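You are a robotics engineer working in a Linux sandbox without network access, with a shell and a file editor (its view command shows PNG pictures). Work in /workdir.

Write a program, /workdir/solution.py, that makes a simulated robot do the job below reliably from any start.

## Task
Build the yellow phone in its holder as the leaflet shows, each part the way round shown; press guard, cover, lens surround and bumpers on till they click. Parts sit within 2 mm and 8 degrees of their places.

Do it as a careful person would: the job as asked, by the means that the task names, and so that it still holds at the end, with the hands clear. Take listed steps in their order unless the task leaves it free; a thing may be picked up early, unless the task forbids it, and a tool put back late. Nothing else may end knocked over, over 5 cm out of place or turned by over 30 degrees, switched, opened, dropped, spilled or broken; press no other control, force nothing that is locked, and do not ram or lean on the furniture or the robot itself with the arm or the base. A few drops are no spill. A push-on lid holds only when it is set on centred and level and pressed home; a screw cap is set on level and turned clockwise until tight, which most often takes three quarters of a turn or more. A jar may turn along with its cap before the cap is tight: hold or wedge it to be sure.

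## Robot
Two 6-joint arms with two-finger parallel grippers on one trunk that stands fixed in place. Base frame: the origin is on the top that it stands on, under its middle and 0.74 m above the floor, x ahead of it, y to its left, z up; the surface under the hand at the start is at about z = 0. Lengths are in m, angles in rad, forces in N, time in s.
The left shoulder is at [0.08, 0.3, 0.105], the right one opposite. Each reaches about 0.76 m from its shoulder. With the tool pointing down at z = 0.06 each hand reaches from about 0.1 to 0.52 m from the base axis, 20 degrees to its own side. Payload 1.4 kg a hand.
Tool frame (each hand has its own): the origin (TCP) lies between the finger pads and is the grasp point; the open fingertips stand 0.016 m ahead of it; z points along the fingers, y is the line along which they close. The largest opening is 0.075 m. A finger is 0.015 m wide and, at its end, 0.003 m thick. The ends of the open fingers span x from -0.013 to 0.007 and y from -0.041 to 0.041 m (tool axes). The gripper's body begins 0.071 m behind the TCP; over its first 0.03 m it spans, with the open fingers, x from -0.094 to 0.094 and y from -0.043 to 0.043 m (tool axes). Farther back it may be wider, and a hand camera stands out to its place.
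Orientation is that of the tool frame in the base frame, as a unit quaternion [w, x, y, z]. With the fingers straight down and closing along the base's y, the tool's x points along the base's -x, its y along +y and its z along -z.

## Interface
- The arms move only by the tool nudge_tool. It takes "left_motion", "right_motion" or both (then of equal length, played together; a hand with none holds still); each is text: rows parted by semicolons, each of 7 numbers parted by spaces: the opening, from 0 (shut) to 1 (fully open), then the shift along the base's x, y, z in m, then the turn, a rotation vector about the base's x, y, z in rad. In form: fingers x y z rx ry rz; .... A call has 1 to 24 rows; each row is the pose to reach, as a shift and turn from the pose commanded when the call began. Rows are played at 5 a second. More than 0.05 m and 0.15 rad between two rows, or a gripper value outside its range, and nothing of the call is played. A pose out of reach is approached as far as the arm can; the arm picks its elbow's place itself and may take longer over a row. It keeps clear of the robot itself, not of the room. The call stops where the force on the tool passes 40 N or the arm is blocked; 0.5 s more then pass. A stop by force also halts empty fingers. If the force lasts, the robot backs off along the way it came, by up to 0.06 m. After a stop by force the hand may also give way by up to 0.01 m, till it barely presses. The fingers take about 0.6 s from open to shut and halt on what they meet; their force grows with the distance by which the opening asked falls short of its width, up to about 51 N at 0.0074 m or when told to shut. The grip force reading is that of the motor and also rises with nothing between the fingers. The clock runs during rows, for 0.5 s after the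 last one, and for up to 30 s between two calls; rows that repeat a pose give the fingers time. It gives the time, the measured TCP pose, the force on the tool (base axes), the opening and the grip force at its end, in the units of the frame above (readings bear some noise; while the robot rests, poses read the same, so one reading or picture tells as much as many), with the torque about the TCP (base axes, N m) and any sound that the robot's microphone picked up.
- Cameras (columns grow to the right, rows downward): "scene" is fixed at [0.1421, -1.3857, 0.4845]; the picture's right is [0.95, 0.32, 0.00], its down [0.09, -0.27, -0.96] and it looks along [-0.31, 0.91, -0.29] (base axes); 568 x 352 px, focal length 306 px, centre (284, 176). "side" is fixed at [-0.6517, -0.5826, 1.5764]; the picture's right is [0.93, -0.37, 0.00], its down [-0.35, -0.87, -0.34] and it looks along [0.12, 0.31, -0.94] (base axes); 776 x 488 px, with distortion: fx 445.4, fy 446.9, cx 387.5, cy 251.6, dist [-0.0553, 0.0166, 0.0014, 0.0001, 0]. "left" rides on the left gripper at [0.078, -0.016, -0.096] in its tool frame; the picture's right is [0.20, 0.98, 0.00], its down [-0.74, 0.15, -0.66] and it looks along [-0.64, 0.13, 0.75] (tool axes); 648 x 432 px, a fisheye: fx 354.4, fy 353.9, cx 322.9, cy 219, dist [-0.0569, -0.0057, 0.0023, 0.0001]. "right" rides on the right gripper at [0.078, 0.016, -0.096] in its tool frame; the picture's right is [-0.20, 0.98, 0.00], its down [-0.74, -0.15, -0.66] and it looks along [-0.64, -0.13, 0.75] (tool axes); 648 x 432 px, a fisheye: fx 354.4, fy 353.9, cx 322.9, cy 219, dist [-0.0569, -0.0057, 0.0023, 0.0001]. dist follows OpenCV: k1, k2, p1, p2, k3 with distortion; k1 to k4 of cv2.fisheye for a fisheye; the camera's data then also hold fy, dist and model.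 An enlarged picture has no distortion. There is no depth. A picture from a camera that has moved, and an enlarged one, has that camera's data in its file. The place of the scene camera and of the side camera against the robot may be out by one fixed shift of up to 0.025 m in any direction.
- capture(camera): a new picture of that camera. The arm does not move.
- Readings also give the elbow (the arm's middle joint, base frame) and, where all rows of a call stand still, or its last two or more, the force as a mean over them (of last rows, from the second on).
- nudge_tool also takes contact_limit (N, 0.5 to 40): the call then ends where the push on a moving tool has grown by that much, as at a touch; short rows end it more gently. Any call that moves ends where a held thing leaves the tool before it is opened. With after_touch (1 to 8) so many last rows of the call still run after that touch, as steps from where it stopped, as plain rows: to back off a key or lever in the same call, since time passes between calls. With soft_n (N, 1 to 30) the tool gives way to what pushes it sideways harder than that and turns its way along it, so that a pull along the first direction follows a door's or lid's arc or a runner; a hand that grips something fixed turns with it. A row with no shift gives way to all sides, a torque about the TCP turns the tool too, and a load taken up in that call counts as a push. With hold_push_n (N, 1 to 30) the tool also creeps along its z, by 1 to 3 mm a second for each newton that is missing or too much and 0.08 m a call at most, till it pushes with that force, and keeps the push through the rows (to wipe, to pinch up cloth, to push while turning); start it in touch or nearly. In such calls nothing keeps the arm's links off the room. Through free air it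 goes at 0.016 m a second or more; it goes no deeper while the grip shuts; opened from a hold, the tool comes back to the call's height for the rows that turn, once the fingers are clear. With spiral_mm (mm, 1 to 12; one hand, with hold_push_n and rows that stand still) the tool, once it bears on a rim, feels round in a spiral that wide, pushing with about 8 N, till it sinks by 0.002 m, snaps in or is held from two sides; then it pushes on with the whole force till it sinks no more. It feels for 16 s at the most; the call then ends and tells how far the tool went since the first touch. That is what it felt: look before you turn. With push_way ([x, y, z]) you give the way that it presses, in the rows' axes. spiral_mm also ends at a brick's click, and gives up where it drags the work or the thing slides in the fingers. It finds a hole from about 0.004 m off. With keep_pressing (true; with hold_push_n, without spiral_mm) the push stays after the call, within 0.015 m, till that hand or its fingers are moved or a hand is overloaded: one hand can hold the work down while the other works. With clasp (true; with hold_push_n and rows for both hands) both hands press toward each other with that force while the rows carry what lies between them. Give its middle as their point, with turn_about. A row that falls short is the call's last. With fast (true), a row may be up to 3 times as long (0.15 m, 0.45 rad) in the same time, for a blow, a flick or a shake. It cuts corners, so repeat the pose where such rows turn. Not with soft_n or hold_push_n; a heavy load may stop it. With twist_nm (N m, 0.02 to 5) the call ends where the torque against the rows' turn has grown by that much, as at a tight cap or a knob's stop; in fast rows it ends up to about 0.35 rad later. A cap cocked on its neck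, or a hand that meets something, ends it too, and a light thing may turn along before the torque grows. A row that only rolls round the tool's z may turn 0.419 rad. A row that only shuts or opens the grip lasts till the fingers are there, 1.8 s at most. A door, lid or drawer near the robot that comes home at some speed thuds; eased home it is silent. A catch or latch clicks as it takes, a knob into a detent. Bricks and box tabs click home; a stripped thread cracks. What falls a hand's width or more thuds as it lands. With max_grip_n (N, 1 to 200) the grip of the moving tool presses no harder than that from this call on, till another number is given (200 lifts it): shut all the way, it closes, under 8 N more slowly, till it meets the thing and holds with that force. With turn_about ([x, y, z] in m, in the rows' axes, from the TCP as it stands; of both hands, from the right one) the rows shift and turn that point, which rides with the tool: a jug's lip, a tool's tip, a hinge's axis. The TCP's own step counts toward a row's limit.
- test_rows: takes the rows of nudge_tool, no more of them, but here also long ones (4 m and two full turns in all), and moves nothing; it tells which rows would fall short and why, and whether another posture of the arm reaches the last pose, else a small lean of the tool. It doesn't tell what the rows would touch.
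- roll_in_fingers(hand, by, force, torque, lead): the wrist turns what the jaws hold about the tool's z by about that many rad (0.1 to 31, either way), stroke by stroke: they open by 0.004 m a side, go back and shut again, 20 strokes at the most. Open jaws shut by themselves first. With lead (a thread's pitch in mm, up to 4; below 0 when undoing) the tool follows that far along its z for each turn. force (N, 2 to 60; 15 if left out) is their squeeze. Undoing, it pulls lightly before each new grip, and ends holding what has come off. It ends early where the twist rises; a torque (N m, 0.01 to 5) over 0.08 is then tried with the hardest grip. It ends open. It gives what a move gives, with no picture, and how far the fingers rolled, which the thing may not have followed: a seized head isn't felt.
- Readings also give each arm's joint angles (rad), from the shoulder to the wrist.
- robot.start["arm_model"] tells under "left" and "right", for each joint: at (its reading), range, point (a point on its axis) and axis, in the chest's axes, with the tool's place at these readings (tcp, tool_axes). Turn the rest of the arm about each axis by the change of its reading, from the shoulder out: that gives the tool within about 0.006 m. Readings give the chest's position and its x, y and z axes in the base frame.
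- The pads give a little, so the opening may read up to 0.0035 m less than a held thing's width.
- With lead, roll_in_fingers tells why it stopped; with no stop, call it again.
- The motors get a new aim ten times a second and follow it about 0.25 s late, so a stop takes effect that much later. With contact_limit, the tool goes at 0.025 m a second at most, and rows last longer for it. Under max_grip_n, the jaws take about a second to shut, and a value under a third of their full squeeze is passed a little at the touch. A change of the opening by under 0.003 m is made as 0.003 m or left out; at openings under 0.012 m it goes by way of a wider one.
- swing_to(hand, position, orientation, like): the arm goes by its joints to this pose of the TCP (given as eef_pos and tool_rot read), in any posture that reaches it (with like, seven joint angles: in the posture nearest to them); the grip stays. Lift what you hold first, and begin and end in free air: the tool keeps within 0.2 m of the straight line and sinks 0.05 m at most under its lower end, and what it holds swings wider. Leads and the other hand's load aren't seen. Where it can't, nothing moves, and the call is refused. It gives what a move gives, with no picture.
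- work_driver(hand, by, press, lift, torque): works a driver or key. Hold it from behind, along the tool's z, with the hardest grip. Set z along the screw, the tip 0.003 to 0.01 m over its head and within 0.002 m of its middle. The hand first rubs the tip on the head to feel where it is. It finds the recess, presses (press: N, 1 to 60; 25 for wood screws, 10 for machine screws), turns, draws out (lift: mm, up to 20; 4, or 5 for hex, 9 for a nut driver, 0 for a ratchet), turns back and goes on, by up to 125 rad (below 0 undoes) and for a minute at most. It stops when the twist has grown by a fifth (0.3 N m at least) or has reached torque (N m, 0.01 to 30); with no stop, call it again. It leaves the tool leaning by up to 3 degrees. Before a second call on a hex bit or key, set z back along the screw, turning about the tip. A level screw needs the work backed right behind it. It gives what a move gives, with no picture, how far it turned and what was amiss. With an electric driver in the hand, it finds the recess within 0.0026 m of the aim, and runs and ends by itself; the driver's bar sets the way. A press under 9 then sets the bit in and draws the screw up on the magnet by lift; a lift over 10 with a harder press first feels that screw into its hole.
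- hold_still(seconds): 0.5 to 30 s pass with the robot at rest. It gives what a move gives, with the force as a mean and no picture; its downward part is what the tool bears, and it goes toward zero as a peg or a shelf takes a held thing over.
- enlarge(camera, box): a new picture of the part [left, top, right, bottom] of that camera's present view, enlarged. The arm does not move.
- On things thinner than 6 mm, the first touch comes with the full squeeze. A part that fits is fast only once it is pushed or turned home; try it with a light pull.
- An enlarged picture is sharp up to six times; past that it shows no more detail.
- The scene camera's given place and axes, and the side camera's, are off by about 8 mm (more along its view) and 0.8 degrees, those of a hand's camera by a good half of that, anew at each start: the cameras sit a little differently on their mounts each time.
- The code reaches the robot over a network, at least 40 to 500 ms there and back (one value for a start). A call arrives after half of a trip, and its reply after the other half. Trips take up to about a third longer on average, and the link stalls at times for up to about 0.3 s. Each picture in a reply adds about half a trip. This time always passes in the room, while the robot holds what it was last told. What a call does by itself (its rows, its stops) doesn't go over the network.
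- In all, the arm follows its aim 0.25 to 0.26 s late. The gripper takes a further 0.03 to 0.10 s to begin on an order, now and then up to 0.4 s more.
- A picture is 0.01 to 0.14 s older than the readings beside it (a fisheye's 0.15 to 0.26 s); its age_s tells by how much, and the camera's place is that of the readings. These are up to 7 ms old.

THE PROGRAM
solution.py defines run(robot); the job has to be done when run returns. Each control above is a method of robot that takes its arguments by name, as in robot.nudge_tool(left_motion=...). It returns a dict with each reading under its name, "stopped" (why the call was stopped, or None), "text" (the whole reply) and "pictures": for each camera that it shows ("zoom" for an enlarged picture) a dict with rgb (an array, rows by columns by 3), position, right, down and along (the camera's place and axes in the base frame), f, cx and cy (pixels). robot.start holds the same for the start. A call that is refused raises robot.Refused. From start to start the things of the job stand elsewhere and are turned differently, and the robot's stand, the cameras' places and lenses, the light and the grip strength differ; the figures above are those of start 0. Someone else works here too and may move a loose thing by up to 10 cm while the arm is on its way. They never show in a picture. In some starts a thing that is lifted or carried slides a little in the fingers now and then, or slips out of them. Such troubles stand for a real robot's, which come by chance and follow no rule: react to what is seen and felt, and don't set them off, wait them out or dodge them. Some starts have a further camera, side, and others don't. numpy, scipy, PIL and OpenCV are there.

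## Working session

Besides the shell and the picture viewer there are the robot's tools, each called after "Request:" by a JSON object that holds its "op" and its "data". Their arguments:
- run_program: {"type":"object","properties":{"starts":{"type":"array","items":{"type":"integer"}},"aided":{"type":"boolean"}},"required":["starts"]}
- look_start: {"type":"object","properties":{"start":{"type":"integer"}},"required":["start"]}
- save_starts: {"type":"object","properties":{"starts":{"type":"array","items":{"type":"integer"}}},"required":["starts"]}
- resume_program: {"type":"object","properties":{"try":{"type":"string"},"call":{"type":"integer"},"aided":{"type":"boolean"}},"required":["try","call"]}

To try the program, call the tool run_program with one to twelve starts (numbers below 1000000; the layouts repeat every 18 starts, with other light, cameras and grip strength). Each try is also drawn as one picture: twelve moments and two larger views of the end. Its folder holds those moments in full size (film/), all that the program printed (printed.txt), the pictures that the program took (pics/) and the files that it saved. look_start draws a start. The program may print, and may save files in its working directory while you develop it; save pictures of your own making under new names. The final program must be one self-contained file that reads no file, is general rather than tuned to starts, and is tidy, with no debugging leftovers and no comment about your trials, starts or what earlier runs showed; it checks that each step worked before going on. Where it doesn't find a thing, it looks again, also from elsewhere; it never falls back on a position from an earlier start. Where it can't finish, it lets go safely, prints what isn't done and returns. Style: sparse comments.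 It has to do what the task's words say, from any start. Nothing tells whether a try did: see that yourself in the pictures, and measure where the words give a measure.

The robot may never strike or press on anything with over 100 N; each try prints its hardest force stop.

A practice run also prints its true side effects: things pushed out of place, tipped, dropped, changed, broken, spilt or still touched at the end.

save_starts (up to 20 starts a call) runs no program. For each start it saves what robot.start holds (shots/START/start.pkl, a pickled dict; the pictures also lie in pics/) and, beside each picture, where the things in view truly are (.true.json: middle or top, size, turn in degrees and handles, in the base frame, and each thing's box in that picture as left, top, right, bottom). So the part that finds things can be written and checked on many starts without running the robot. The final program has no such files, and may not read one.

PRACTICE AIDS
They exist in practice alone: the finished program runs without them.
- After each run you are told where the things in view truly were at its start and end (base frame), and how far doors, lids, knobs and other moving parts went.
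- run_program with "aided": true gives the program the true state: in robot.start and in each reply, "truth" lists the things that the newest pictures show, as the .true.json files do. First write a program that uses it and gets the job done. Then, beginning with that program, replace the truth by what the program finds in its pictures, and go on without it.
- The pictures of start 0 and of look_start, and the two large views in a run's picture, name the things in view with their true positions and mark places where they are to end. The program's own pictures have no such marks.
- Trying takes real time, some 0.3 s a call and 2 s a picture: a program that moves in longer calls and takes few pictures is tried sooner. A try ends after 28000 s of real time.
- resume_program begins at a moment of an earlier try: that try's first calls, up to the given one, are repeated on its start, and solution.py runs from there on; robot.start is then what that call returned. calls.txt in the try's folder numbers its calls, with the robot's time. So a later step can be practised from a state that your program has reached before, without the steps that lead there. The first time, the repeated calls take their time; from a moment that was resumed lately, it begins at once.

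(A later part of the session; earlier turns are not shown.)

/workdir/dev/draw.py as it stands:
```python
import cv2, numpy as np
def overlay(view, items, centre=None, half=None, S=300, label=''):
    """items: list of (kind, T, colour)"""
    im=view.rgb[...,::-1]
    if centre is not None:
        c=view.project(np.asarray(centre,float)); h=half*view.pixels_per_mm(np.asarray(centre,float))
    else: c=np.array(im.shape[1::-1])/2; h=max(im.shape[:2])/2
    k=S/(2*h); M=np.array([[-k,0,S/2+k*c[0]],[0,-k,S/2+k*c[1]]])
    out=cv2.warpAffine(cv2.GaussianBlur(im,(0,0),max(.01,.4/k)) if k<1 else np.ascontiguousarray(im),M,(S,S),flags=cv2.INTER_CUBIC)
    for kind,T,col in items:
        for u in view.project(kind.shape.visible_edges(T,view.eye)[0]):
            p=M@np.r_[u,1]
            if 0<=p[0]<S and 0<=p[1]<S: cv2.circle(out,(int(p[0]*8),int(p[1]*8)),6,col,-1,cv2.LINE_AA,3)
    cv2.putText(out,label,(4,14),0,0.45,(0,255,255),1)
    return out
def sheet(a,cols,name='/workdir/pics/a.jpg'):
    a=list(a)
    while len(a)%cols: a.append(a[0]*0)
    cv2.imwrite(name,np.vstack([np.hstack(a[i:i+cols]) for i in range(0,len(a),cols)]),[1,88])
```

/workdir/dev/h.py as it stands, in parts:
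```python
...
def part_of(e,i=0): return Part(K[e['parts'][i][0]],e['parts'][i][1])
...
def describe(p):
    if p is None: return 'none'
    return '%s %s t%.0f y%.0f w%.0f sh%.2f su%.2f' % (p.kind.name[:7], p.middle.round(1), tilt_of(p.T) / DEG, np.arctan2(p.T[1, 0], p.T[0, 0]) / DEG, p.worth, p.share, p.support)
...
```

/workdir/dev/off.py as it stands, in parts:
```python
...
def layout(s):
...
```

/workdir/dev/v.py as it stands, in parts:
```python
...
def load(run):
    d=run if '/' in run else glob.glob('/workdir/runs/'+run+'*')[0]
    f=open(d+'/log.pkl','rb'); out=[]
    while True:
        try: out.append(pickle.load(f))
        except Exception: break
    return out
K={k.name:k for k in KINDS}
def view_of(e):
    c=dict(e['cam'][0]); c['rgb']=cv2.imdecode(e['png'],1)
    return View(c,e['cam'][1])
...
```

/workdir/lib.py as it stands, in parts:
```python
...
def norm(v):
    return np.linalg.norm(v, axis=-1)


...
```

```bash
cd /workdir; python3 dev/p.py 037 | sed -E 's/( !!no way to take the [a-z ]*i?( i)*){2,}/ !!NOWAY*/; s/ down[0-9./-]*//g; s/ L\([^)]*\)//g; s/( g)+ h[-+][0-9.]*/ h/' | grep -E '##|DROP|!!|END' | cut -c1-210
```

```text
## 037_start144
158 logic l f c5.0 t8/8 w25 h DROP BROKEN !!slipped i i s i
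375 blue l f c1.7 t16/16 w12 h SLIDE0.2/3 m1.9 DROP BROKEN !!slipped i
594 large l f c3.3 t0/0 w15 h DROP BROKEN !!slipped i i s i
913 earpie l f c5.6 t0/0 w10 h DROP BROKEN !!slipped i
1070 selfie l f c7.0 t24/24 w10 h DROP BROKEN !!slipped i P0:-0.3 i
1152 port r f c4.5 t0/0 w16 h m1.2 DROP BROKEN !!slipped i i i P0:0.1 i i i
1251 loudsp r f c5.0 t1/1 w16 h !!the fingers did not get hold of the loudspeaker i i i
1296 loudsp r f c5.8 t8/7 w16 h DROP BROKEN !!slipped i i
1553 motor r f c1.3 t0/0 w9 h DROP BROKEN !!slipped i i s i
1851 guard l f c2.9 t8/8 w28 h DROP BROKEN !!slipped i i SNAP P0:0.0 i
1944 batter r f c3.7 t0/0 w55 h BROKEN !!slipped i
1979 batter r f c3.7 t0/0 w55 h DROP BROKEN !!slipped i P0:-0.3 i
2064 cover r f c4.5 t16/16 w59 h DROP BROKEN !!slipped i i i P0:0.0 SNAP P4:0.0 i
2242 surrou r r c1.1 t1/0 w34 h DROP BROKEN !!slipped i
2420 bumper l f c1.3 t8/8 w10 g BROKEN h-2.6 DROP BROKEN !!slipped i SNAP P0:0.0 i
2507 bumper r f c1.2 t0/0 w10 g BROKEN h-2.3 DROP BROKEN !!slipped i SNAP P0:0.0 i
2765 bumper r f c1.4 t0/0 w10 g BROKEN h-4.2 m2.1 m0.7 m0.9 m1.2 m0.7 m0.9 m0.3 d0.0 SNAP P0:0.0 2927 END real 2397 s, cpu 239 s, 406 MB
## 037_start145
170 logic l f c4.1 t0/0 w25 h DROP BROKEN !!slipped i i i P0:0.0 i
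258 blue l f c0.9 t0/0 w12 h DROP BROKEN !!slipped i
658 large l f c3.2 t1/0 w15 h DROP BROKEN !!slipped i
805 earpie l f c6.0 t0/0 w15 h DROP BROKEN !!slipped i i P0:-1.0 i i
903 selfie l f c4.3 t0/0 w10 h DROP BROKEN !!slipped i i s i
1201 port r f c4.5 t0/0 w16 h DROP BROKEN !!slipped i i sss i SHOVE i i s i SHOVE i i s i SHOVE i
1448 port r f c12.9 t0/0 w16 h !!the fingers did not get hold of the port board i
1606 loudsp r f c4.2 t0/0 w16 h DROP BROKEN !!slipped i
1846 motor l f c1.3 t1/0 w9 h DROP BROKEN !!slipped i
2032 guard l f c2.9 t8/8 w28 h DROP BROKEN !!slipped i i s i
2228 batter r f c3.7 t0/0 w55 h BROKEN !!slipped i
2265 batter r f c3.7 t0/0 w55 h BROKEN !!slipped i
2323 batter r f c3.7 t0/0 w55 h DROP BROKEN !!slipped i i i s*5 i i i
2706 cover l f c2.3 t0/0 w59 h DROP BROKEN !!slipped i i s i
2941 surrou r f c1.2 t8/8 w19 h DROP BROKEN !!slipped i
3179 bumper l f c1.4 t8/8 w10 g BROKEN h-2.8 DROP BROKEN !!slipped i
3374 bumper r f c1.8 t0/0 w10 h DROP BROKEN !!slipped i
3816 bumper r f c4.9 t16/16 w10 g BROKEN h-2.1 SLIDE1.0/6 m1.3 SLIDE0.5/3 m0.9 m0.7 m0.5 m0.6 m0.6 d0.0 SNAP P0:0.0 3998 END real 2964 s, cpu 311 s, 381 MB
## 037_start146
181 logic l f c5.0 t8/8 w25 h DROP BROKEN !!slipped i i i P0:-0.0 i
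274 blue l f c1.0 t0/0 w12 h DROP BROKEN !!slipped i
466 large l f c4.9 t24/24 w15 h DROP BROKEN !!slipped i
648 earpie l f c5.7 t0/0 w10 h DROP BROKEN !!slipped i i !!NOWAY*!!no wa ... he earpiece i !!no way to take the earpiece i !!no way to take the earpiece !!LOST 928 END real 890 s, cpu 131 s, 373 MB
## 037_start148
160 logic l f c4.1 t0/0 w25 h DROP BROKEN !!slipped i P0:0.2 i i
236 blue l f c0.9 t0/0 w12 h DROP BROKEN !!slipped i i
424 large l f c3.8 t0/0 w15 h DROP BROKEN !!slipped i
568 earpie l f c5.7 t0/0 w10 h DROP BROKEN !!slipped i
705 selfie l f c5.7 t16/16 w10 h m2.1 DROP BROKEN !!slipped i i !!NOWAY*... !!no way to take the selfie camera i i !!no way to take the selfie camera !!LOST 1126 END real 1061 s, cpu 186 s, 375 MB
## 037_start150
172 logic l f c5.0 t8/8 w25 h DROP BROKEN !!slipped i i s*35 i i i s*11 i
480 logic l r c12.2 t0/0 w55 h i SHOVE i i s i i !!NOWAY*SHOVE i i
844 blue l r c6.1 t30/47 w12 h DROP BROKEN !!slipped i
1098 large l r c7.5 t39/38 w15 h DROP BROKEN !!slipped i i s i
1150 large l f c4.5 t24/24 w15 h BROKEN !!slipped i i s i
1390 earpie l f c5.6 t0/0 w10 h DROP BROKEN !!slipped i i s i
1537 selfie l f c4.8 t0/0 w10 h DROP BROKEN !!slipped i
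1902 port r f c4.5 t0/0 w16 h DROP BROKEN !!slipped i
1950 port r f c4.4 t1/0 w16 !!the port board is not as it was i
2093 loudsp r f c6.5 t16/17 w21 h DROP BROKEN !!slipped i i
2254 motor r f c1.1 t1/1 w9 h DROP BROKEN !!slipped i i
2435 guard l f c2.9 t8/8 w28 h DROP BROKEN !!slipped i i s i
2655 batter r f c1.8 t0/0 w60 h m2.0 DROP BROKEN !!slipped i i P0:-0.2 i
2738 cover r f c5.2 t24/24 w59 h DROP BROKEN !!slipped i
2951 surrou r r c1.1 t0/0 w34 h DROP i
3207 bumper l f c1.3 t8/8 w10 h DROP BROKEN !!slipped i
3375 bumper r f c2.6 t8/8 w10 g g BROKEN h-4.7 !!the fingers did not get hold of the bumper i
3427 bumper r f c2.5 t8/8 w10 h DROP BROKEN !!slipped i
3725 bumper r f c2.1 t0/0 w10 BROKEN(R) g BROKEN(R) g BROKEN(R) g BROKEN(R) g BROKEN(R) h m1.6 m0.6 m0.2 d0.0 SNAP P0:0.0 3847 END real 3065 s, cpu 325 s, 367 MB
## 037_start151
172 logic l f c4.1 t0/0 w25 h DROP BROKEN !!slipped i i i P0:-0.0 i
260 blue l f c1.1 t0/0 w12 h DROP BROKEN !!slipped i i i P0:-0.2 i
361 large l f c3.2 t0/0 w15 h DROP BROKEN !!slipped i
569 earpie l f c5.7 t0/0 w15 h BROKEN !!slipped i
598 earpie l f c5.7 t0/0 w15 h m1.3 DROP BROKEN !!slipped i i i P0:-0.3 i i
686 selfie l f c4.8 t0/0 w10 h DROP BROKEN !!slipped i
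881 port r f c6.7 t8/8 w16 h SLIDE0.4/5 m0.8 DROP BROKEN !!slipped i i i P0:0.2 i i
981 loudsp r f c6.2 t16/16 w16 h DROP BROKEN !!slipped i
1151 motor l f c1.0 t0/0 w9 h DROP BROKEN !!slipped i i i s*35 i i i i i i i i i i i i i i s*35 i i i i i BROKEN(R) i i i i i i i i i i s*5 i i s*30 i i i i i i i i i i i i i i !!LOST 2067 END real 1765 s, cpu 
## 037_start153
167 logic l f c5.3 t8/8 w25 h DROP BROKEN !!slipped i
334 blue l f c1.2 t8/8 w12 h DROP BROKEN !!slipped i P0:0.4 i
433 large l f c3.4 t8/8 w15 h DROP BROKEN !!slipped i
574 earpie l f c6.1 t0/0 w10 h DROP BROKEN !!slipped i
785 selfie l f c5.1 t8/8 w10 h DROP BROKEN !!slipped i i s i
889 selfie l r c14.2 t39/38 w10 !!the selfie camera is not as it was i
926 selfie l r c14.1 t39/38 w10 !!the selfie camera is not as it was i
947 selfie l r c14.2 t39/38 w10 !!the selfie camera is not as it was i
969 selfie l r c14.1 t39/38 w10 !!the selfie camera is not as it was i
990 selfie l r c14.1 t39/38 w10 !!the selfie camera is not as it was i
1015 selfie l r c14.2 t39/38 w10 !!the selfie camera is not as it was i
1041 selfie l r c14.1 t39/38 w10 !!the selfie camera is not as it was i
1062 selfie l r c14.1 t39/38 w10 !!the selfie camera is not as it was i
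1096 selfie l r c14.1 t39/38 w10 !!the selfie camera is not as it was i
1125 selfie l r c14.1 t39/38 w10 !!the selfie camera is not as it was i
1151 selfie l r c14.2 t39/38 w10 !!the selfie camera is not as it was i
1187 selfie l r c14.2 t39/38 w10 !!the selfie camera is not as it was i
1590 port r f c4.5 t0/0 w16 h DROP BROKEN !!slipped i
1725 loudsp r f c4.2 t0/0 w21 h m2.3 DROP BROKEN !!slipped i i i P0:-0.7 i
1809 motor r f c1.1 t0/0 w9 h DROP BROKEN !!slipped i i s i
2055 guard l f c3.1 t8/8 w28 h DROP BROKEN !!slipped i SNAP P0:0.0 i
2133 batter r f c1.8 t0/0 w60 h DROP BROKEN !!slipped i i s i i i
2478 cover r f c4.0 t16/16 w59 h DROP BROKEN !!slipped i i s i i i !!NOWAY*... e cover i i i !!no way to take the cover i i i !!no way to take the cover !!LOST 3248 END real 2562 s, cpu 512 s, 408 MB
## 037_start154
149 logic l f c4.1 t0/0 w25 h DROP BROKEN !!slipped i i s*29 i i i i i s*5 i i s*10 i i i
498 logic l r c4.1 t7/6 w25 h i SHOVE i SHOVE i i s i i !!NOWAY*
842 blue r f c1.1 t0/0 w12 h DROP BROKEN !!slipped i
1067 large l f c3.2 t0/0 w15 h m1.7 DROP BROKEN !!slipped i i i P0:-0.1 i i s i
1159 earpie l f c5.6 t0/0 w10 h m1.6 DROP BROKEN !!slipped i P0:0.0 i
1240 selfie l f c4.3 t0/0 w10 h DROP BROKEN !!slipped i i s i
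1428 port r f c4.5 t1/0 w16 h DROP BROKEN !!slipped i i s i
1571 loudsp r f c4.2 t0/0 w16 h DROP BROKEN !!slipped i i s i
1729 motor r f c1.7 t0/0 w9 h DROP BROKEN !!slipped i i s i
1888 guard l f c2.9 t8/8 w28 h DROP BROKEN !!slipped i
2021 batter r f c1.6 t0/0 w60 h DROP BROKEN !!slipped i P0:-0.1 i
2074 cover r f c1.9 t0/0 w59 h DROP BROKEN !!slipped i i s*5 i i i !!NOWAY*... e cover i i i !!no way to take the cover i i i !!no way to take the cover !!LOST 2862 END real 2390 s, cpu 517 s, 412 MB
## 037_start160
218 logic l f c7.0 t16/16 w25 h DROP BROKEN !!slipped i i s i
430 blue r r c5.9 t39/37 w12 h DROP BROKEN !!slipped i i
870 large r r c6.3 t50/9 w15 h DROP BROKEN !!slipped i i i
1100 large r f c3.2 t0/0 w15 h BROKEN !!slipped i i i STRAY P0:0.4 i i
1219 earpie r f c5.7 t0/0 w15 h DROP BROKEN !!slipped i i i P0:-0.3 i i i
1351 selfie l f c6.3 t16/16 w10 h DROP BROKEN !!slipped i i s i
1638 port r f c4.4 t0/0 w16 h DROP BROKEN !!slipped i i s i
1883 loudsp r f c4.2 t0/0 w16 h DROP BROKEN !!slipped i
2123 motor r f c1.1 t0/0 w9 h DROP BROKEN !!slipped i
2279 guard l f c3.8 t24/24 w28 h DROP BROKEN !!slipped i i s i
2429 guard r f c3.3 t0/0 w28 h BROKEN !!slipped i i s*19 i i s*16 i i s*35 i i i i i i s*35 i i i i !!LOST 3223 END real 2245 s, cpu 261 s, 382 MB
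## 037_start161
190 logic l f c4.1 t0/0 w25 h DROP BROKEN !!slipped i P0:-0.1 i
268 blue l f c0.9 t0/0 w12 h DROP BROKEN !!slipped i i s i
454 large l f c3.2 t0/0 w15 h DROP BROKEN !!slipped i
675 earpie r r c2.7 t0/0 w15 h DROP BROKEN !!slipped i i i
967 selfie l f c4.4 t0/0 w10 h DROP BROKEN !!slipped i i s i
1245 port r f c6.0 t8/8 w16 h DROP BROKEN !!slipped i i s i i i i ss i
1624 loudsp r f c5.7 t8/8 w21 h DROP BROKEN !!slipped i
1866 motor l f c1.8 t0/0 w9 h DROP BROKEN !!slipped i i s i
2169 guard l f c2.9 t8/8 w28 h DROP BROKEN !!slipped i
2339 batter r f c3.8 t24/24 w60 h DROP BROKEN !!slipped i
2574 cover l f c3.3 t8/8 w59 h DROP BROKEN !!slipped i i s i
2768 surrou r f c3.5 t32/32 w34 h DROP BROKEN !!slipped i
2836 surrou r f c3.5 t32/32 w34 h SLIDE2.9/4 m1.2 m0.6 m0.4 d3.9 P0:0.0 P4:0.0 P6:0.0 !!the lens surround did not go home i i i
3087 surrou l r c5.5 t17/10 w34 !!the lens surround is not as it was i i i
3309 bumper l f c1.5 t0/0 w10 h DROP BROKEN !!slipped i
3579 bumper l f c2.0 t1/1 w10 g BROKEN h-3.0 DROP BROKEN !!slipped i
3905 bumper r f c1.7 t0/0 w10 g g BROKEN h-2.6 m1.3 m0.5 m0.1 d0.0 SNAP P0:0.0 4048 END real 3021 s, cpu 266 s, 377 MB
```

```bash
cd /workdir && cat >> dev/h.py <<'E'
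KEY={'logic board':'logic','blue camera':'blue cam','large camera':'large','earpiece':'earp','selfie camera':'selfie','port board':'port','loudspeaker':'loud','vibration motor':'motor','guard':'guard','battery':'battery','cover':'back cover','lens surround':'surround','bumper':'bumper'}
FS={}
def F_of(run):
    import off
    s=int(run.split('start')[1])%18
    if s not in FS: FS[s]=off.layout(s)[2]
    return FS[s]
def true_of(e,name,F,near=None):
    c=[t for t in e.get('truth') or [] if KEY[name] in t['name'] and 'centre' in t]
    if not c: return None
    t=min(c,key=lambda t:0 if near is None else norm(np.array(t['centre'])*1000-F-near))
    return np.array(t['centre'])*1000-F, t.get('tilt'), t['yaw']+90
def tdesc(t): return 'none' if t is None else '%s t%.0f y%.0f'%(t[0].round(1),t[1],t[2])
E
cat > dev/q.py <<'E'
"""dev/q.py RUN name [from to]: log entries about a kind against the truth"""
import sys; sys.path[:0]=['/workdir','/workdir/dev']
from h import *
run,name=sys.argv[1:3]; name=[k for k in KEY if name in k][0]; F=F_of(run); L=load(run)
a,b=map(int,sys.argv[3:5]) if sys.argv[3:] else (0,len(L)); n=0
for i in range(a,min(b,len(L))):
    e=L[i]
    if e['parts'] and e['parts'][0][0]==name or sys.argv[3:]:
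        p=part_of(e) if e['parts'] else None
        print(i,e['tag'],e['side'][0],describe(p).split(' w0')[0],'| true',tdesc(true_of(e,name,F,p and p.middle))); n+=1
        if n>=(99 if sys.argv[3:] else 11): break
E
python3 dev/q.py 037_start145 earp; python3 dev/q.py 037_start146 earp;  python3 dev/q.py 037_start148 selfie; grep -A40 "===== earpiece" runs/037_start145/trace.txt | grep -v "rig\|pic" | tail -26 | cut -c1-170
```

```text
72 inspect l earpiec [-39.9 160.3  11.6] t0 y22 | true [-40. 160.  12.] t0 y200
73 track l earpiec [-39.8 160.3  11.6] t0 y22 | true [-40. 160.  12.] t0 y200
74 track l earpiec [-39.8 160.3  11.6] t0 y22 | true [-40. 160.  12.] t0 y200
75 track l earpiec [-39.8 160.3  11.6] t0 y23 | true [-40. 160.  12.] t0 y200
76 inspect l earpiec [-22.6  57.   16.1] t0 y-0 | true [-29. 137.  12.] t0 y195
77 inspect l earpiec [-22.6  57.6  16.1] t0 y0 | true [-29. 137.  12.] t0 y195
78 left l earpiec [-22.5  57.1  16.1] t0 y-0 | true [-29. 137.  12.] t0 y195
66 inspect l earpiec [-134.9  155.3   11.7] t0 y87 | true [-135.  155.   12.] t0 y268
67 track l earpiec [-134.9  155.3   11.7] t0 y89 | true [-135.  155.   12.] t0 y268
68 track l earpiec [-134.9  155.3   11.7] t0 y89 | true [-135.  155.   12.] t0 y268
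69 track l earpiec [-134.9  155.3   11.7] t0 y89 | true [-135.  155.   12.] t0 y268
70 inspect l earpiec [-23.8  58.   24.1] t137 y-179 | true [-23.  57.  16.] t180 y180
71 inspect l earpiec [-23.  57.  16.] t180 y-0 | true [-23.  57.  16.] t180 y180
72 inspect l earpiec [-23.1  56.9  16.1] t180 y180 | true [-23.  57.  16.] t180 y180
73 inspect l earpiec [-23.1  57.3  16.1] t180 y180 | true [-23.  57.  16.] t180 y180
74 inspect l earpiec [-25.7  59.2  26.1] t80 y-60 | true [-23.  57.  16.] t180 y180
75 inspect l earpiec [-23.  57.  16.] t180 y-0 | true [-23.  57.  16.] t180 y180
76 inspect l earpiec [-23.1  57.3  16.1] t180 y-0 | true [-23.  57.  16.] t180 y180
78 inspect l selfie  [183.   74.2   3. ] t0 y105 | true [183.  74.   3.] t0 y-73
79 track l selfie  [182.5  73.6   3. ] t0 y108 | true [183.  74.   3.] t0 y-73
80 track l selfie  [182.4  73.8   3. ] t0 y108 | true [183.  74.   3.] t0 y-73
81 track l selfie  [182.6  73.4   3. ] t0 y108 | true [183.  74.   3.] t0 y-73
82 track l selfie  [182.7  73.4   3. ] t0 y107 | true [183.  74.   3.] t0 y-73
83 in hand l selfie  [24.5 57.2 32.8] t2 y90 | true [25. 58. 32.] t0 y270
84 inspect l selfie  [20.8 56.9 18.3] t90 y-90 | true [20. 57. 18.] t90 y-47
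85 inspect l selfie  [20.6 56.8 18.2] t90 y-92 | true [20. 57. 18.] t90 y-47
86 inspect l selfie  [19.  57.1 22.6] t96 y109 | true [20. 57. 18.] t90 y-47
87 inspect l selfie  [20.7 56.8 18.2] t90 y-92 | true [20. 57. 18.] t90 y-47
88 inspect l selfie  [20.8 56.8 18.3] t90 y-90 | true [20. 57. 18.] t90 y-47
  track earpiece [-39.8 160.3  11.6] t0 y22 w284 sh0.71 su0.70 [ 0.04 -0.04 -0.  ] [0.   0.   0.54]
.813 l 2  [-38.2 159.8  24.6] off [-1.6  0.4 -2. ] [-0.   0.2 -0.1] F [0.8 0.3 0.3] op 25.6  
.817 l 16  [-38.9 160.   23.4] off [-0.9  0.3 -0.8] [-0.1  0.1 -0.1] F [-0.2 -0.3 -1.4] op 25.6  
.821 l 16  [-39.3 159.3  22.3] off [-0.5  1.   0.3] [-0.   0.2 -0.1] F [0.  0.4 0.8] op 25.6  
.825 l 16  [-40.8 161.   22.5] off [ 1.  -0.7  0.1] [-0.1 -0.1 -0.1] F [-0.8  0.3  0. ] op 25.6  
.829 l 16  [-40.4 160.9  23.5] off [ 0.6 -0.6 -0.9] [-0.1 -0.1 -0.1] F [-0.3 -0.4 -1.4] op 25.6  
  track earpiece [-39.8 160.3  11.6] t0 y22 w285 sh0.71 su0.70 [ 0.01  0.   -0.  ] [-0.    0.    0.14]
.832 l 4  [-39.7 159.9  14.3] off [-0.1  0.4 -2.2] [-0.   0.2  0. ] F [-0.1 -0.6  0.2] op 25.6  
.836 l 16  [-40.2 160.7  11.9] off [ 0.4 -0.5  0.1] [-0.2 -0.3 -0. ] F [ 0.  -1.5  0.4] op 25.6  
.840 l 16  [-39.6 160.6  12.1] off [-0.2 -0.4 -0. ] [-0.1 -0.  -0. ] F [-0.3  0.1 -0.4] op 25.6  
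  track earpiece [-39.8 160.3  11.6] t0 y23 w239 sh0.61 su0.66 [ 0.01 -0.01 -0.  ] [-0.    0.    0.35]
  miss [-0.02 -0.29  0.23]
.842 l 2 {'max_grip_n': 18} [-40.  160.7  12.1] off [-0.1 -0.6  0.2] [-0.1 -0.   0.1] F [0.2 0.9 0.1] op 14.0  
.844 l 2  [-40.  160.7  12.1] off [-0.1 -0.6  0.2] [-0.1 -0.   0.1] F [ 0.1 -0.7  0.8] op 14.0  
  held 14.0 15.0
.845 l 2  [-39.3 160.9  19. ] off [-0.7 -0.1  1. ] [-0.  -0.4 -0. ] F [ 2.6 -1.2 -0.1] op 14.0  
.846 l 2  [-38.4 160.   41.4] off [-0.9  0.7  0.6] [-0.1  0.1  0.2] F [ 0.7 -0.3  0.9] op 14.0  
DROP earpiece 3 1 4
.850 l 4  [-20.2  56.6  39.3] off [-2.   0.3  2.7] [ 0.2 -0.   0.1] F [-0.2  0.4  0.2] op 0.0 BROKEN 
!!! slipped
.852 l 7  [-21.9  56.7  76.7] off [ 1.7 -0.  -1.7] [-0.   0.2 -0.2] F [-1.   1.7 -0.6] op 74.9  
.853 l 2  [-21.8  56.6  76.7] off [ 1.5  0.1 -1.7] [ 0.1  0.3 -0.3] F [-1.4  1.1  0.5] op 74.9  
  inspect earpiece [-22.6  57.   16.1] t0 y-0 w-233 sh-0.82 su0.65
.857 l 11  [-21.1  57.3  77.1] off [ 0.9 -0.6 -2.1] [-0.1 -0.1  0.1] F [ 0.8 -0.8  0.9] op 74.9  
.859 l 2  [-21.2  57.3  77. ] off [ 1.  -0.6 -2. ] [-0.1 -0.1  0.2] F [ 0.9 -1.2 -0.5] op 74.9  
  inspect earpiece [-22.6  57.6  16.1] t0 y0 w-257 sh-0.82 su0.55
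```

```bash
cd /workdir && python3 dev/q.py 037_start153 cover | tail -5; python3 dev/q.py 037_start154 cover | tail -5; python3 dev/q.py 037_start151 motor | tail -7;  python3 dev/q.py 037_start160 guard | tail -2; python3 dev/q.py 037_start153 selfie | tail -7; grep -n "pic" runs/037_start160/trace.txt | sed -n '/tile/!p' | tail -22 | cut -c1-40 | tr '\n' ' '; cat dev/v.py | head -40
```

```text
242 inspect r cover [53.9  4.9 21.7] t14 y0 | true [57.  5. 20.] t16 y0
243 inspect r cover [56.8  5.1 19.3] t16 y0 | true [57.  5. 20.] t16 y0
244 inspect r cover [56.3  5.  19.6] t15 y0 | true [57.  5. 20.] t16 y0
245 inspect r cover [54.   4.7 21.8] t15 y-1 | true [57.  5. 20.] t16 y0
246 inspect r cover [56.8  5.1 19.3] t15 y0 | true [57.  5. 20.] t16 y0
240 inspect r cover [39.3  4.4 24.2] t25 y-1 | true [40.  4. 23.] t23 y0
241 inspect r cover [39.6  4.4 23. ] t24 y-0 | true [40.  4. 23.] t23 y0
242 inspect r cover [39.7  4.4 22.9] t24 y0 | true [40.  4. 23.] t23 y0
243 inspect r cover [39.9  4.3 24.9] t26 y0 | true [40.  4. 23.] t23 y0
244 inspect r cover [39.6  4.4 23. ] t24 y-0 | true [40.  4. 23.] t23 y0
118 inspect l vibrati [-22.7 -51.7  20.2] t167 y2 | true [ -5. -36.  16.] t0 y93
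119 inspect l vibrati [-22.4 -56.   20.7] t167 y-3 | true [ -5. -36.  16.] t0 y93
120 inspect l vibrati [-22.2 -56.1  20.7] t167 y-2 | true [ -5. -36.  16.] t0 y93
156 inspect l vibrati [-192.   164.2    2.2] t0 y174 | true [ -5. -36.  16.] t0 y93
157 inspect l vibrati [-196.   172.5    2.3] t0 y174 | true [ -5. -36.  16.] t0 y93
158 inspect l vibrati [-194.4  208.5    4. ] t90 y-96 | true [ -5. -36.  16.] t0 y93
159 inspect l vibrati [-194.1  210.1    4.1] t90 y-96 | true [ -5. -36.  16.] t0 y93
195 track l guard [ 73.1 172.   10.7] t0 y-0 | true [ 73. 172.  11.] t0 y0
196 in hand l guard [-90.7  75.2  22.6] t0 y0 | true [-91.  75.  23.] t0 y0
81 track l selfie  [112.3 284.3   3. ] t0 y15 | true [113. 285.   3.] t0 y196
82 track l selfie  [112.4 285.1   3. ] t0 y15 | true [113. 285.   3.] t0 y196
83 track l selfie  [112.4 284.5   3. ] t0 y15 | true [113. 285.   3.] t0 y196
84 inspect l selfie  [ 63.4 162.7  11.8] t177 y56 | true [ 89. 226.  12.] t180 y-16
85 inspect l selfie  [ 63.5 162.7  11.9] t177 y56 | true [ 89. 226.  12.] t180 y-16
87 inspect l selfie  [ 89.2 225.4  12. ] t180 y-15 | true [ 89. 226.  12.] t180 y-16
88 track l selfie  [ 89.2 225.3  12. ] t180 y-16 | true [ 89. 226.  12.] t180 y-16
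1513:  [pic 195 track] 1525:  [pic 196 in hand] 1541:  [pic 197 inspect] 1548:  [pic 198 track] 1554:  [pic 199 track] 1561:  [pic 200 track] 1574:  [pic 201 inspect] 1579:  [pic 202 inspect] 1676:  [pic 222 inspect] 1681:  [pic 223 inspect] 1777:  [pic 240 inspect] 1782:  [pic 241 inspect] 1975:  [pic 277 inspect] 1980:  [pic 278 inspect] 1987:  [pic 279 inspect] 1992:  [pic 280 inspect] 1999:  [pic 281 inspect] 2004:  [pic 282 inspect] 2191:  [pic 318 inspect] 2196:  [pic 319 inspect] 2201:  [pic 320 inspect] 2206:  [pic 321 inspect] """dev/v.py RUN cols size i[:half[:raw]] ... -> pics/a.jpg"""
import sys, pickle, glob; sys.path[:0]=['/workdir','/workdir/dev']
import cv2, numpy as np
from lib import *
from draw import *
def load(run):
    d=run if '/' in run else glob.glob('/workdir/runs/'+run+'*')[0]
    f=open(d+'/log.pkl','rb'); out=[]
    while True:
        try: out.append(pickle.load(f))
        except Exception: break
    return out
K={k.name:k for k in KINDS}
def view_of(e):
    c=dict(e['cam'][0]); c['rgb']=cv2.imdecode(e['png'],1)
    return View(c,e['cam'][1])
if __name__=='__main__':
    L=load(sys.argv[1]); ims=[]; S=int(sys.argv[3])
    args=[]
    for a in sys.argv[4:]:
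        p=a.split(':')
        if '-' in p[0]:
            lo,hi=p[0].split('-'); args+=[[str(i)]+p[1:] for i in range(int(lo),int(hi)+1)]
        else: args.append(p)
    for p in args:
        e=L[int(p[0])]; v=view_of(e)
        items=[(K[n],T,(0,255,0)) for n,T in e['parts']]
        half=float(p[1]) if len(p)>1 and p[1] else None
        centre=None
        if half:
            centre=apply(items[0][1],items[0][0].middle) if items else e.get('P',e['tool'][:3,3])
        elif e['tag'] in('tile','search'): items+=[(K[n],T,(255,0,255)) for n,T,_ in e['bench']]
        if len(p)>2: items=[]
        ims.append(overlay(v,items,centre,half,S,'%s %s %s'%(p[0],e['tag'],e['side'][0])))
    sheet(ims,int(sys.argv[2]))
```

```bash
cd /workdir && cat > dev/w.py <<'E'
"""dev/w.py cols size RUN:i:half[:x,y,z] ... -> pics/a.jpg"""
import sys; sys.path[:0]=['/workdir','/workdir/dev']
from h import *
ims=[]; C={}
for a in sys.argv[3:]:
    p=a.split(':'); L=C.setdefault(p[0],None) or load(p[0]); C[p[0]]=L; e=L[int(p[1])]
    items=[(K[n],T,(0,255,0)) for n,T in e['parts']]
    c=np.array([float(x) for x in p[3].split(',')]) if p[3:] else part_of(e).middle if items else e.get('P')
    ims.append(overlay(view_of(e),items,c,float(p[2]) if p[2] else None,int(sys.argv[2]),p[0][-3:]+' '+p[1]+' '+e['tag']))
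sheet(ims,int(sys.argv[1]))
E
python3 dev/q.py 037_start160 guard 200 204; python3 dev/q.py 037_start153 selfie 87 96;  python3 dev/w.py 4 380 037_start148:85:22 037_start153:243:80 037_start154:242:80 037_start151:118:40:-10,-40,16 037_start160:201:60:-16,41,24 037_start160:203:60:-16,41,24 037_start153:88:20 037_start153:89:20
```

```text
200 track r guard [-91.1  76.3  10.7] t0 y0 | true [-91.  76.  11.] t0 y0
201 inspect r guard [-3.7 32.5 24.2] t177 y0 | true [-16.  41.  24.] t3 y1
202 inspect r guard [-2.5 33.4 24. ] t177 y1 | true [-16.  41.  24.] t3 y1
203 tile r none | true [-16.  41.  24.] t3 y1
87 inspect l selfie  [ 89.2 225.4  12. ] t180 y-15 | true [ 89. 226.  12.] t180 y-16
88 track l selfie  [ 89.2 225.3  12. ] t180 y-16 | true [ 89. 226.  12.] t180 y-16
89 track l selfie  [ 89.2 225.3  12. ] t180 y-16 | true [ 89. 226.  12.] t180 y-16
90 inspect l selfie  [ 89.2 225.4  12. ] t180 y74 | true [ 89. 226.  12.] t180 y-16
91 track l selfie  [ 89.2 225.3  12. ] t180 y75 | true [ 89. 226.  12.] t180 y-16
92 track l selfie  [ 89.2 225.3  12. ] t180 y75 | true [ 89. 226.  12.] t180 y-16
93 inspect l selfie  [ 89.2 225.4  12. ] t180 y75 | true [ 89. 226.  12.] t180 y-16
94 track l selfie  [ 89.2 225.3  12. ] t180 y74 | true [ 89. 226.  12.] t180 y-16
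95 track l selfie  [ 89.2 225.3  12. ] t180 y74 | true [ 89. 226.  12.] t180 y-16
```

View /workdir/pics/a.jpg

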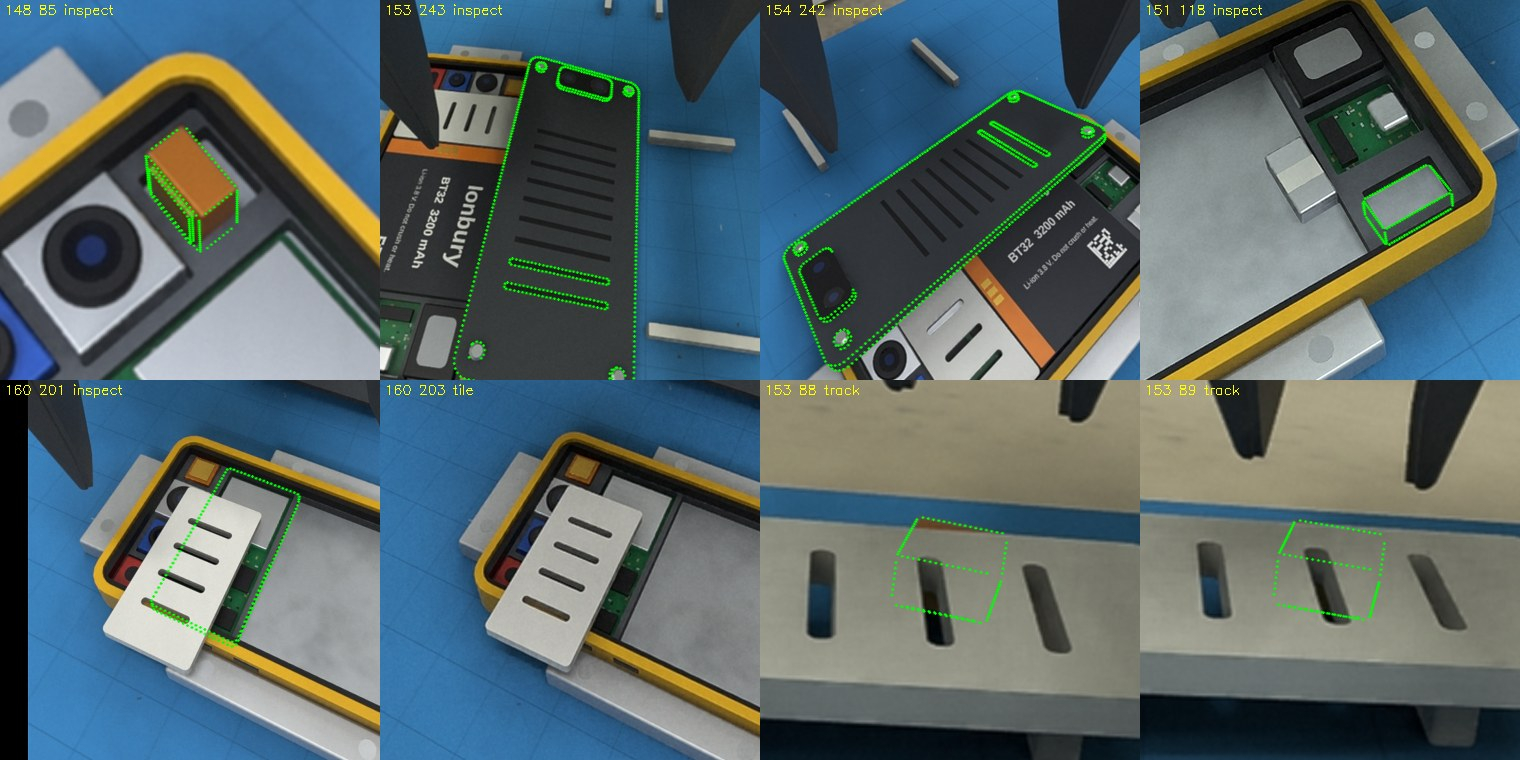

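```bash
cd /workdir && cat > dev/r.py <<'E'
"""dev/r.py RUN name: inspect/left entries about a kind against the truth"""
import sys; sys.path[:0]=['/workdir','/workdir/dev']
from h import *
run,name=sys.argv[1:3]; name=[k for k in KEY if name in k][0]; F=F_of(run); L=load(run)
for i,e in enumerate(L):
    if e['tag'] in('inspect','left') and e['parts'] and e['parts'][0][0]==name:
        p=part_of(e); print(i,e['tag'][0],e['side'][0],describe(p).split(' w0')[0][7:],'|',tdesc(true_of(e,name,F,p.middle)))
E
python3 dev/r.py 037_start150 logic | head -14;echo; python3 dev/r.py 037_start154 logic | head -20; echo; python3 dev/r.py 037_start145 port; echo;  python3 dev/r.py 037_start161 surr; python3 dev/r.py 037_start161 port
```

```text
27 i l  [ 80.2 135.2  17.5] t0 y-0 | [ 80. 135.  18.] t0 y0
31 i l  [-6.3 36.6 23.6] t4 y-2 | [ 53. 103.  14.] t15 y-17
32 i l  [-5.7 35.6 22.8] t4 y-2 | [ 53. 103.  14.] t15 y-17
82 i l  [83.1 98.7 10.5] t0 y-20 | [83. 98. 11.] t0 y-20
87 i l  [-36.1 141.1  10.5] t1 y-30 | [-36. 141.  11.] t0 y-30
89 i l  [  2.8 159.7  10.1] t180 y151 | [-12. 156.  11.] t0 y-54
90 i l  [  3.2 160.    8.3] t180 y150 | [-12. 156.  11.] t0 y-54
92 i l  [-12.  156.   10.4] t1 y-54 | [-12. 156.  11.] t0 y-54
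93 i l  [-11.9 155.9  10.3] t1 y-54 | [-12. 156.  11.] t0 y-54
94 i l  [-12.  156.   10.4] t1 y-54 | [-12. 156.  11.] t0 y-54
95 i l  [-12.  156.   10.3] t1 y-54 | [-12. 156.  11.] t0 y-54
96 i l  [-11.9 155.9  10.3] t1 y-54 | [-12. 156.  11.] t0 y-54
97 i l  [-12.  156.   10.4] t1 y-54 | [-12. 156.  11.] t0 y-54
98 i l  [-12.  156.   10.3] t1 y-54 | [-12. 156.  11.] t0 y-54

22 i l  [ 80.  135.3  17.5] t0 y0 | [ 80. 135.  18.] t0 y0
26 i l  [-4.2 38.1 25.7] t5 y179 | [10. 42. 21.] t12 y32
27 i l  [-0.6 33.5 14.8] t0 y177 | [10. 42. 21.] t12 y32
57 i l  [-138.4  339.8    1. ] t0 y-144 | [10. 42. 21.] t12 y32
58 i l  [-142.8  338.6    1.2] t1 y-144 | [10. 42. 21.] t12 y32
67 i r  [220.4 106.1  31.9] t60 y179 | [10. 42. 21.] t12 y32
68 i r  [220.3 102.9  34.4] t54 y174 | [10. 42. 21.] t12 y32
79 i r  [10.1 42.2 21.3] t11 y33 | [10. 42. 21.] t12 y32
80 i r  [10.  42.2 21.4] t12 y33 | [10. 42. 21.] t12 y32
81 i r  [10.1 42.2 21.6] t12 y33 | [10. 42. 21.] t12 y32
86 i l  [-95.3  70.6  10.5] t1 y-0 | [-95.  70.  11.] t0 y0
88 i r  [-87.2  42.3  10.5] t1 y22 | [-87.  42.  11.] t0 y22
90 i r  [-86.8  -8.4  10.7] t179 y-157 | [-85.  33.  11.] t0 y14
91 i r  [-85.1  -1.8  10.5] t179 y-160 | [-85.  33.  11.] t0 y14
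93 i r  [-85.4  32.6  10.4] t0 y14 | [-85.  33.  11.] t0 y14
94 i r  [-85.5  32.7   9.9] t1 y14 | [-85.  33.  11.] t0 y14
95 i r  [-85.4  32.7  10.3] t1 y14 | [-85.  33.  11.] t0 y14
96 i r  [-85.4  32.6  10.4] t0 y14 | [-85.  33.  11.] t0 y14
107 l l  [ 0.1 34.2 15.1] t0 y0 | [ 1. 34. 15.] t0 y0

101 i r  [  -4.9 -169.9   18. ] t0 y0 | [  -5. -170.   18.] t0 y0
105 i r  [ -2.5 -57.   24.5] t12 y-177 | [  -3. -149.   11.] t0 y1
106 i r  [ -2.  -56.8  24.5] t15 y-177 | [  -3. -149.   11.] t0 y1
110 i r  [  -3.2 -149.3   11.1] t0 y1 | [  -3. -149.   11.] t0 y1
112 i r  [ -47.4 -128.7   10.7] t179 y-180 | [  -4. -149.   11.] t0 y1
113 i r  [ -47.4 -128.7    7.7] t179 y0 | [  -4. -149.   11.] t0 y1
115 i r  [  -3.9 -149.1   11.1] t0 y1 | [  -4. -149.   11.] t0 y1
117 i r  [ -50.5 -131.3   10.4] t180 y-179 | [  -4. -149.   11.] t0 y1
118 i r  [ -50.5 -131.3   10.4] t180 y1 | [  -4. -149.   11.] t0 y1
120 i r  [  -4.  -149.1   11.1] t0 y1 | [  -4. -149.   11.] t0 y1
122 i r  [ -36.9 -139.3   11. ] t0 y-16 | [ -37. -139.   11.] t0 y-16
126 i r  [ -36.5 -139.5   11. ] t0 y-15 | [ -37. -140.   11.] t0 y-15
134 l l  [  0.  -53.3  15.5] t1 y1 | [  0. -53.  15.] t0 y1

234 i r  [  95.4 -214.7   17.4] t0 y0 | [  95. -215.   18.] t0 y0
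240 i r  [  95.3 -214.8   17.2] t0 y1 | [  95. -215.   18.] t0 y1
247 l l  [ 0.4 60.3 27.5] t4 y1 | [ 0. 60. 28.] t3 y1
248 l l  [ 0.4 61.1 27.2] t9 y2 | [ 1. 61. 27.] t9 y1
249 l l  [ 0.2 57.6 27.5] t4 y-0 | [ 0. 64. 27.] t13 y1
250 i l  [-4.2 60.9 29.9] t170 y-0 | [-2. 67. 26.] t25 y14
251 i l  [-2.2 67.5 26.1] t26 y11 | [-2. 67. 26.] t25 y14
252 i l  [-2.4 67.  25.7] t26 y11 | [-2. 67. 26.] t25 y14
256 i l  [-3.2 71.3 25.7] t28 y9 | [-2. 71. 25.] t25 y11
257 i l  [-2.9 71.2 24.8] t27 y9 | [-2. 71. 25.] t25 y11
258 i l  [-2.9 71.  24.2] t27 y9 | [-2. 71. 25.] t25 y11
264 i l  [-101.6  -92.1   10.5] t0 y-1 | [-102.  -92.   11.] t0 y-1
270 l l  [ 0.7 56.7 27.1] t0 y-1 | [ 0. 56. 28.] t0 y0
112 i r  [  -4.9 -169.9   18. ] t0 y0 | [  -5. -170.   18.] t0 y0
116 i r  [ -2.1 -51.8  20.5] t10 y1 | [   5. -136.   11.] t0 y1
117 i r  [ -2.  -51.8  20.9] t10 y-3 | [   5. -136.   11.] t0 y1
119 i r  [   2.1 -139.     7.5] t179 y0 | [  62. -138.   11.] t0 y0
120 i r  [  -0.8 -140.    10.5] t179 y180 | [  62. -138.   11.] t0 y0
121 i r  [   1.2 -139.     7.6] t179 y0 | [  62. -138.   11.] t0 y0
122 i r  [  -1.  -140.1   10.6] t179 y180 | [  62. -138.   11.] t0 y0
125 i l  [  62.2 -137.9   11. ] t0 y0 | [  62. -138.   11.] t0 y0
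130 i r  [-107.8  -92.5   11. ] t0 y31 | [-108.  -92.   11.] t0 y31
143 l l  [ -0.1 -53.8  15. ] t1 y-0 | [  0. -54.  15.] t0 y0
```

```bash
cd /workdir; ls; wc -l src/*; cat build.sh
```

```text
__pycache__
build.sh
dev
lib.py
pics
runs
shots
solution.py
src
start0
truth_all.txt
   117 src/a_geometry.py
   142 src/b_shapes.py
   117 src/c_view.py
   102 src/d_rig.py
   326 src/e_arm.py
    79 src/f_locate.py
    80 src/g_parts.py
   156 src/h_bench.py
   357 src/i_sight.py
   248 src/j_plan.py
   507 src/k_work.py
  2231 total
#!/bin/bash
# ./build.sh                -> final solution.py (lines tagged #DBG removed)
# ./build.sh dev/common.py  -> solution.py with tracing
cd /workdir; cat src/*.py | grep -v '#DBG' > lib.py
if [ $# -eq 0 ]; then cp lib.py solution.py; else cat src/*.py "$@" > solution.py; fi
python3 -m py_compile solution.py && wc -l solution.py
```

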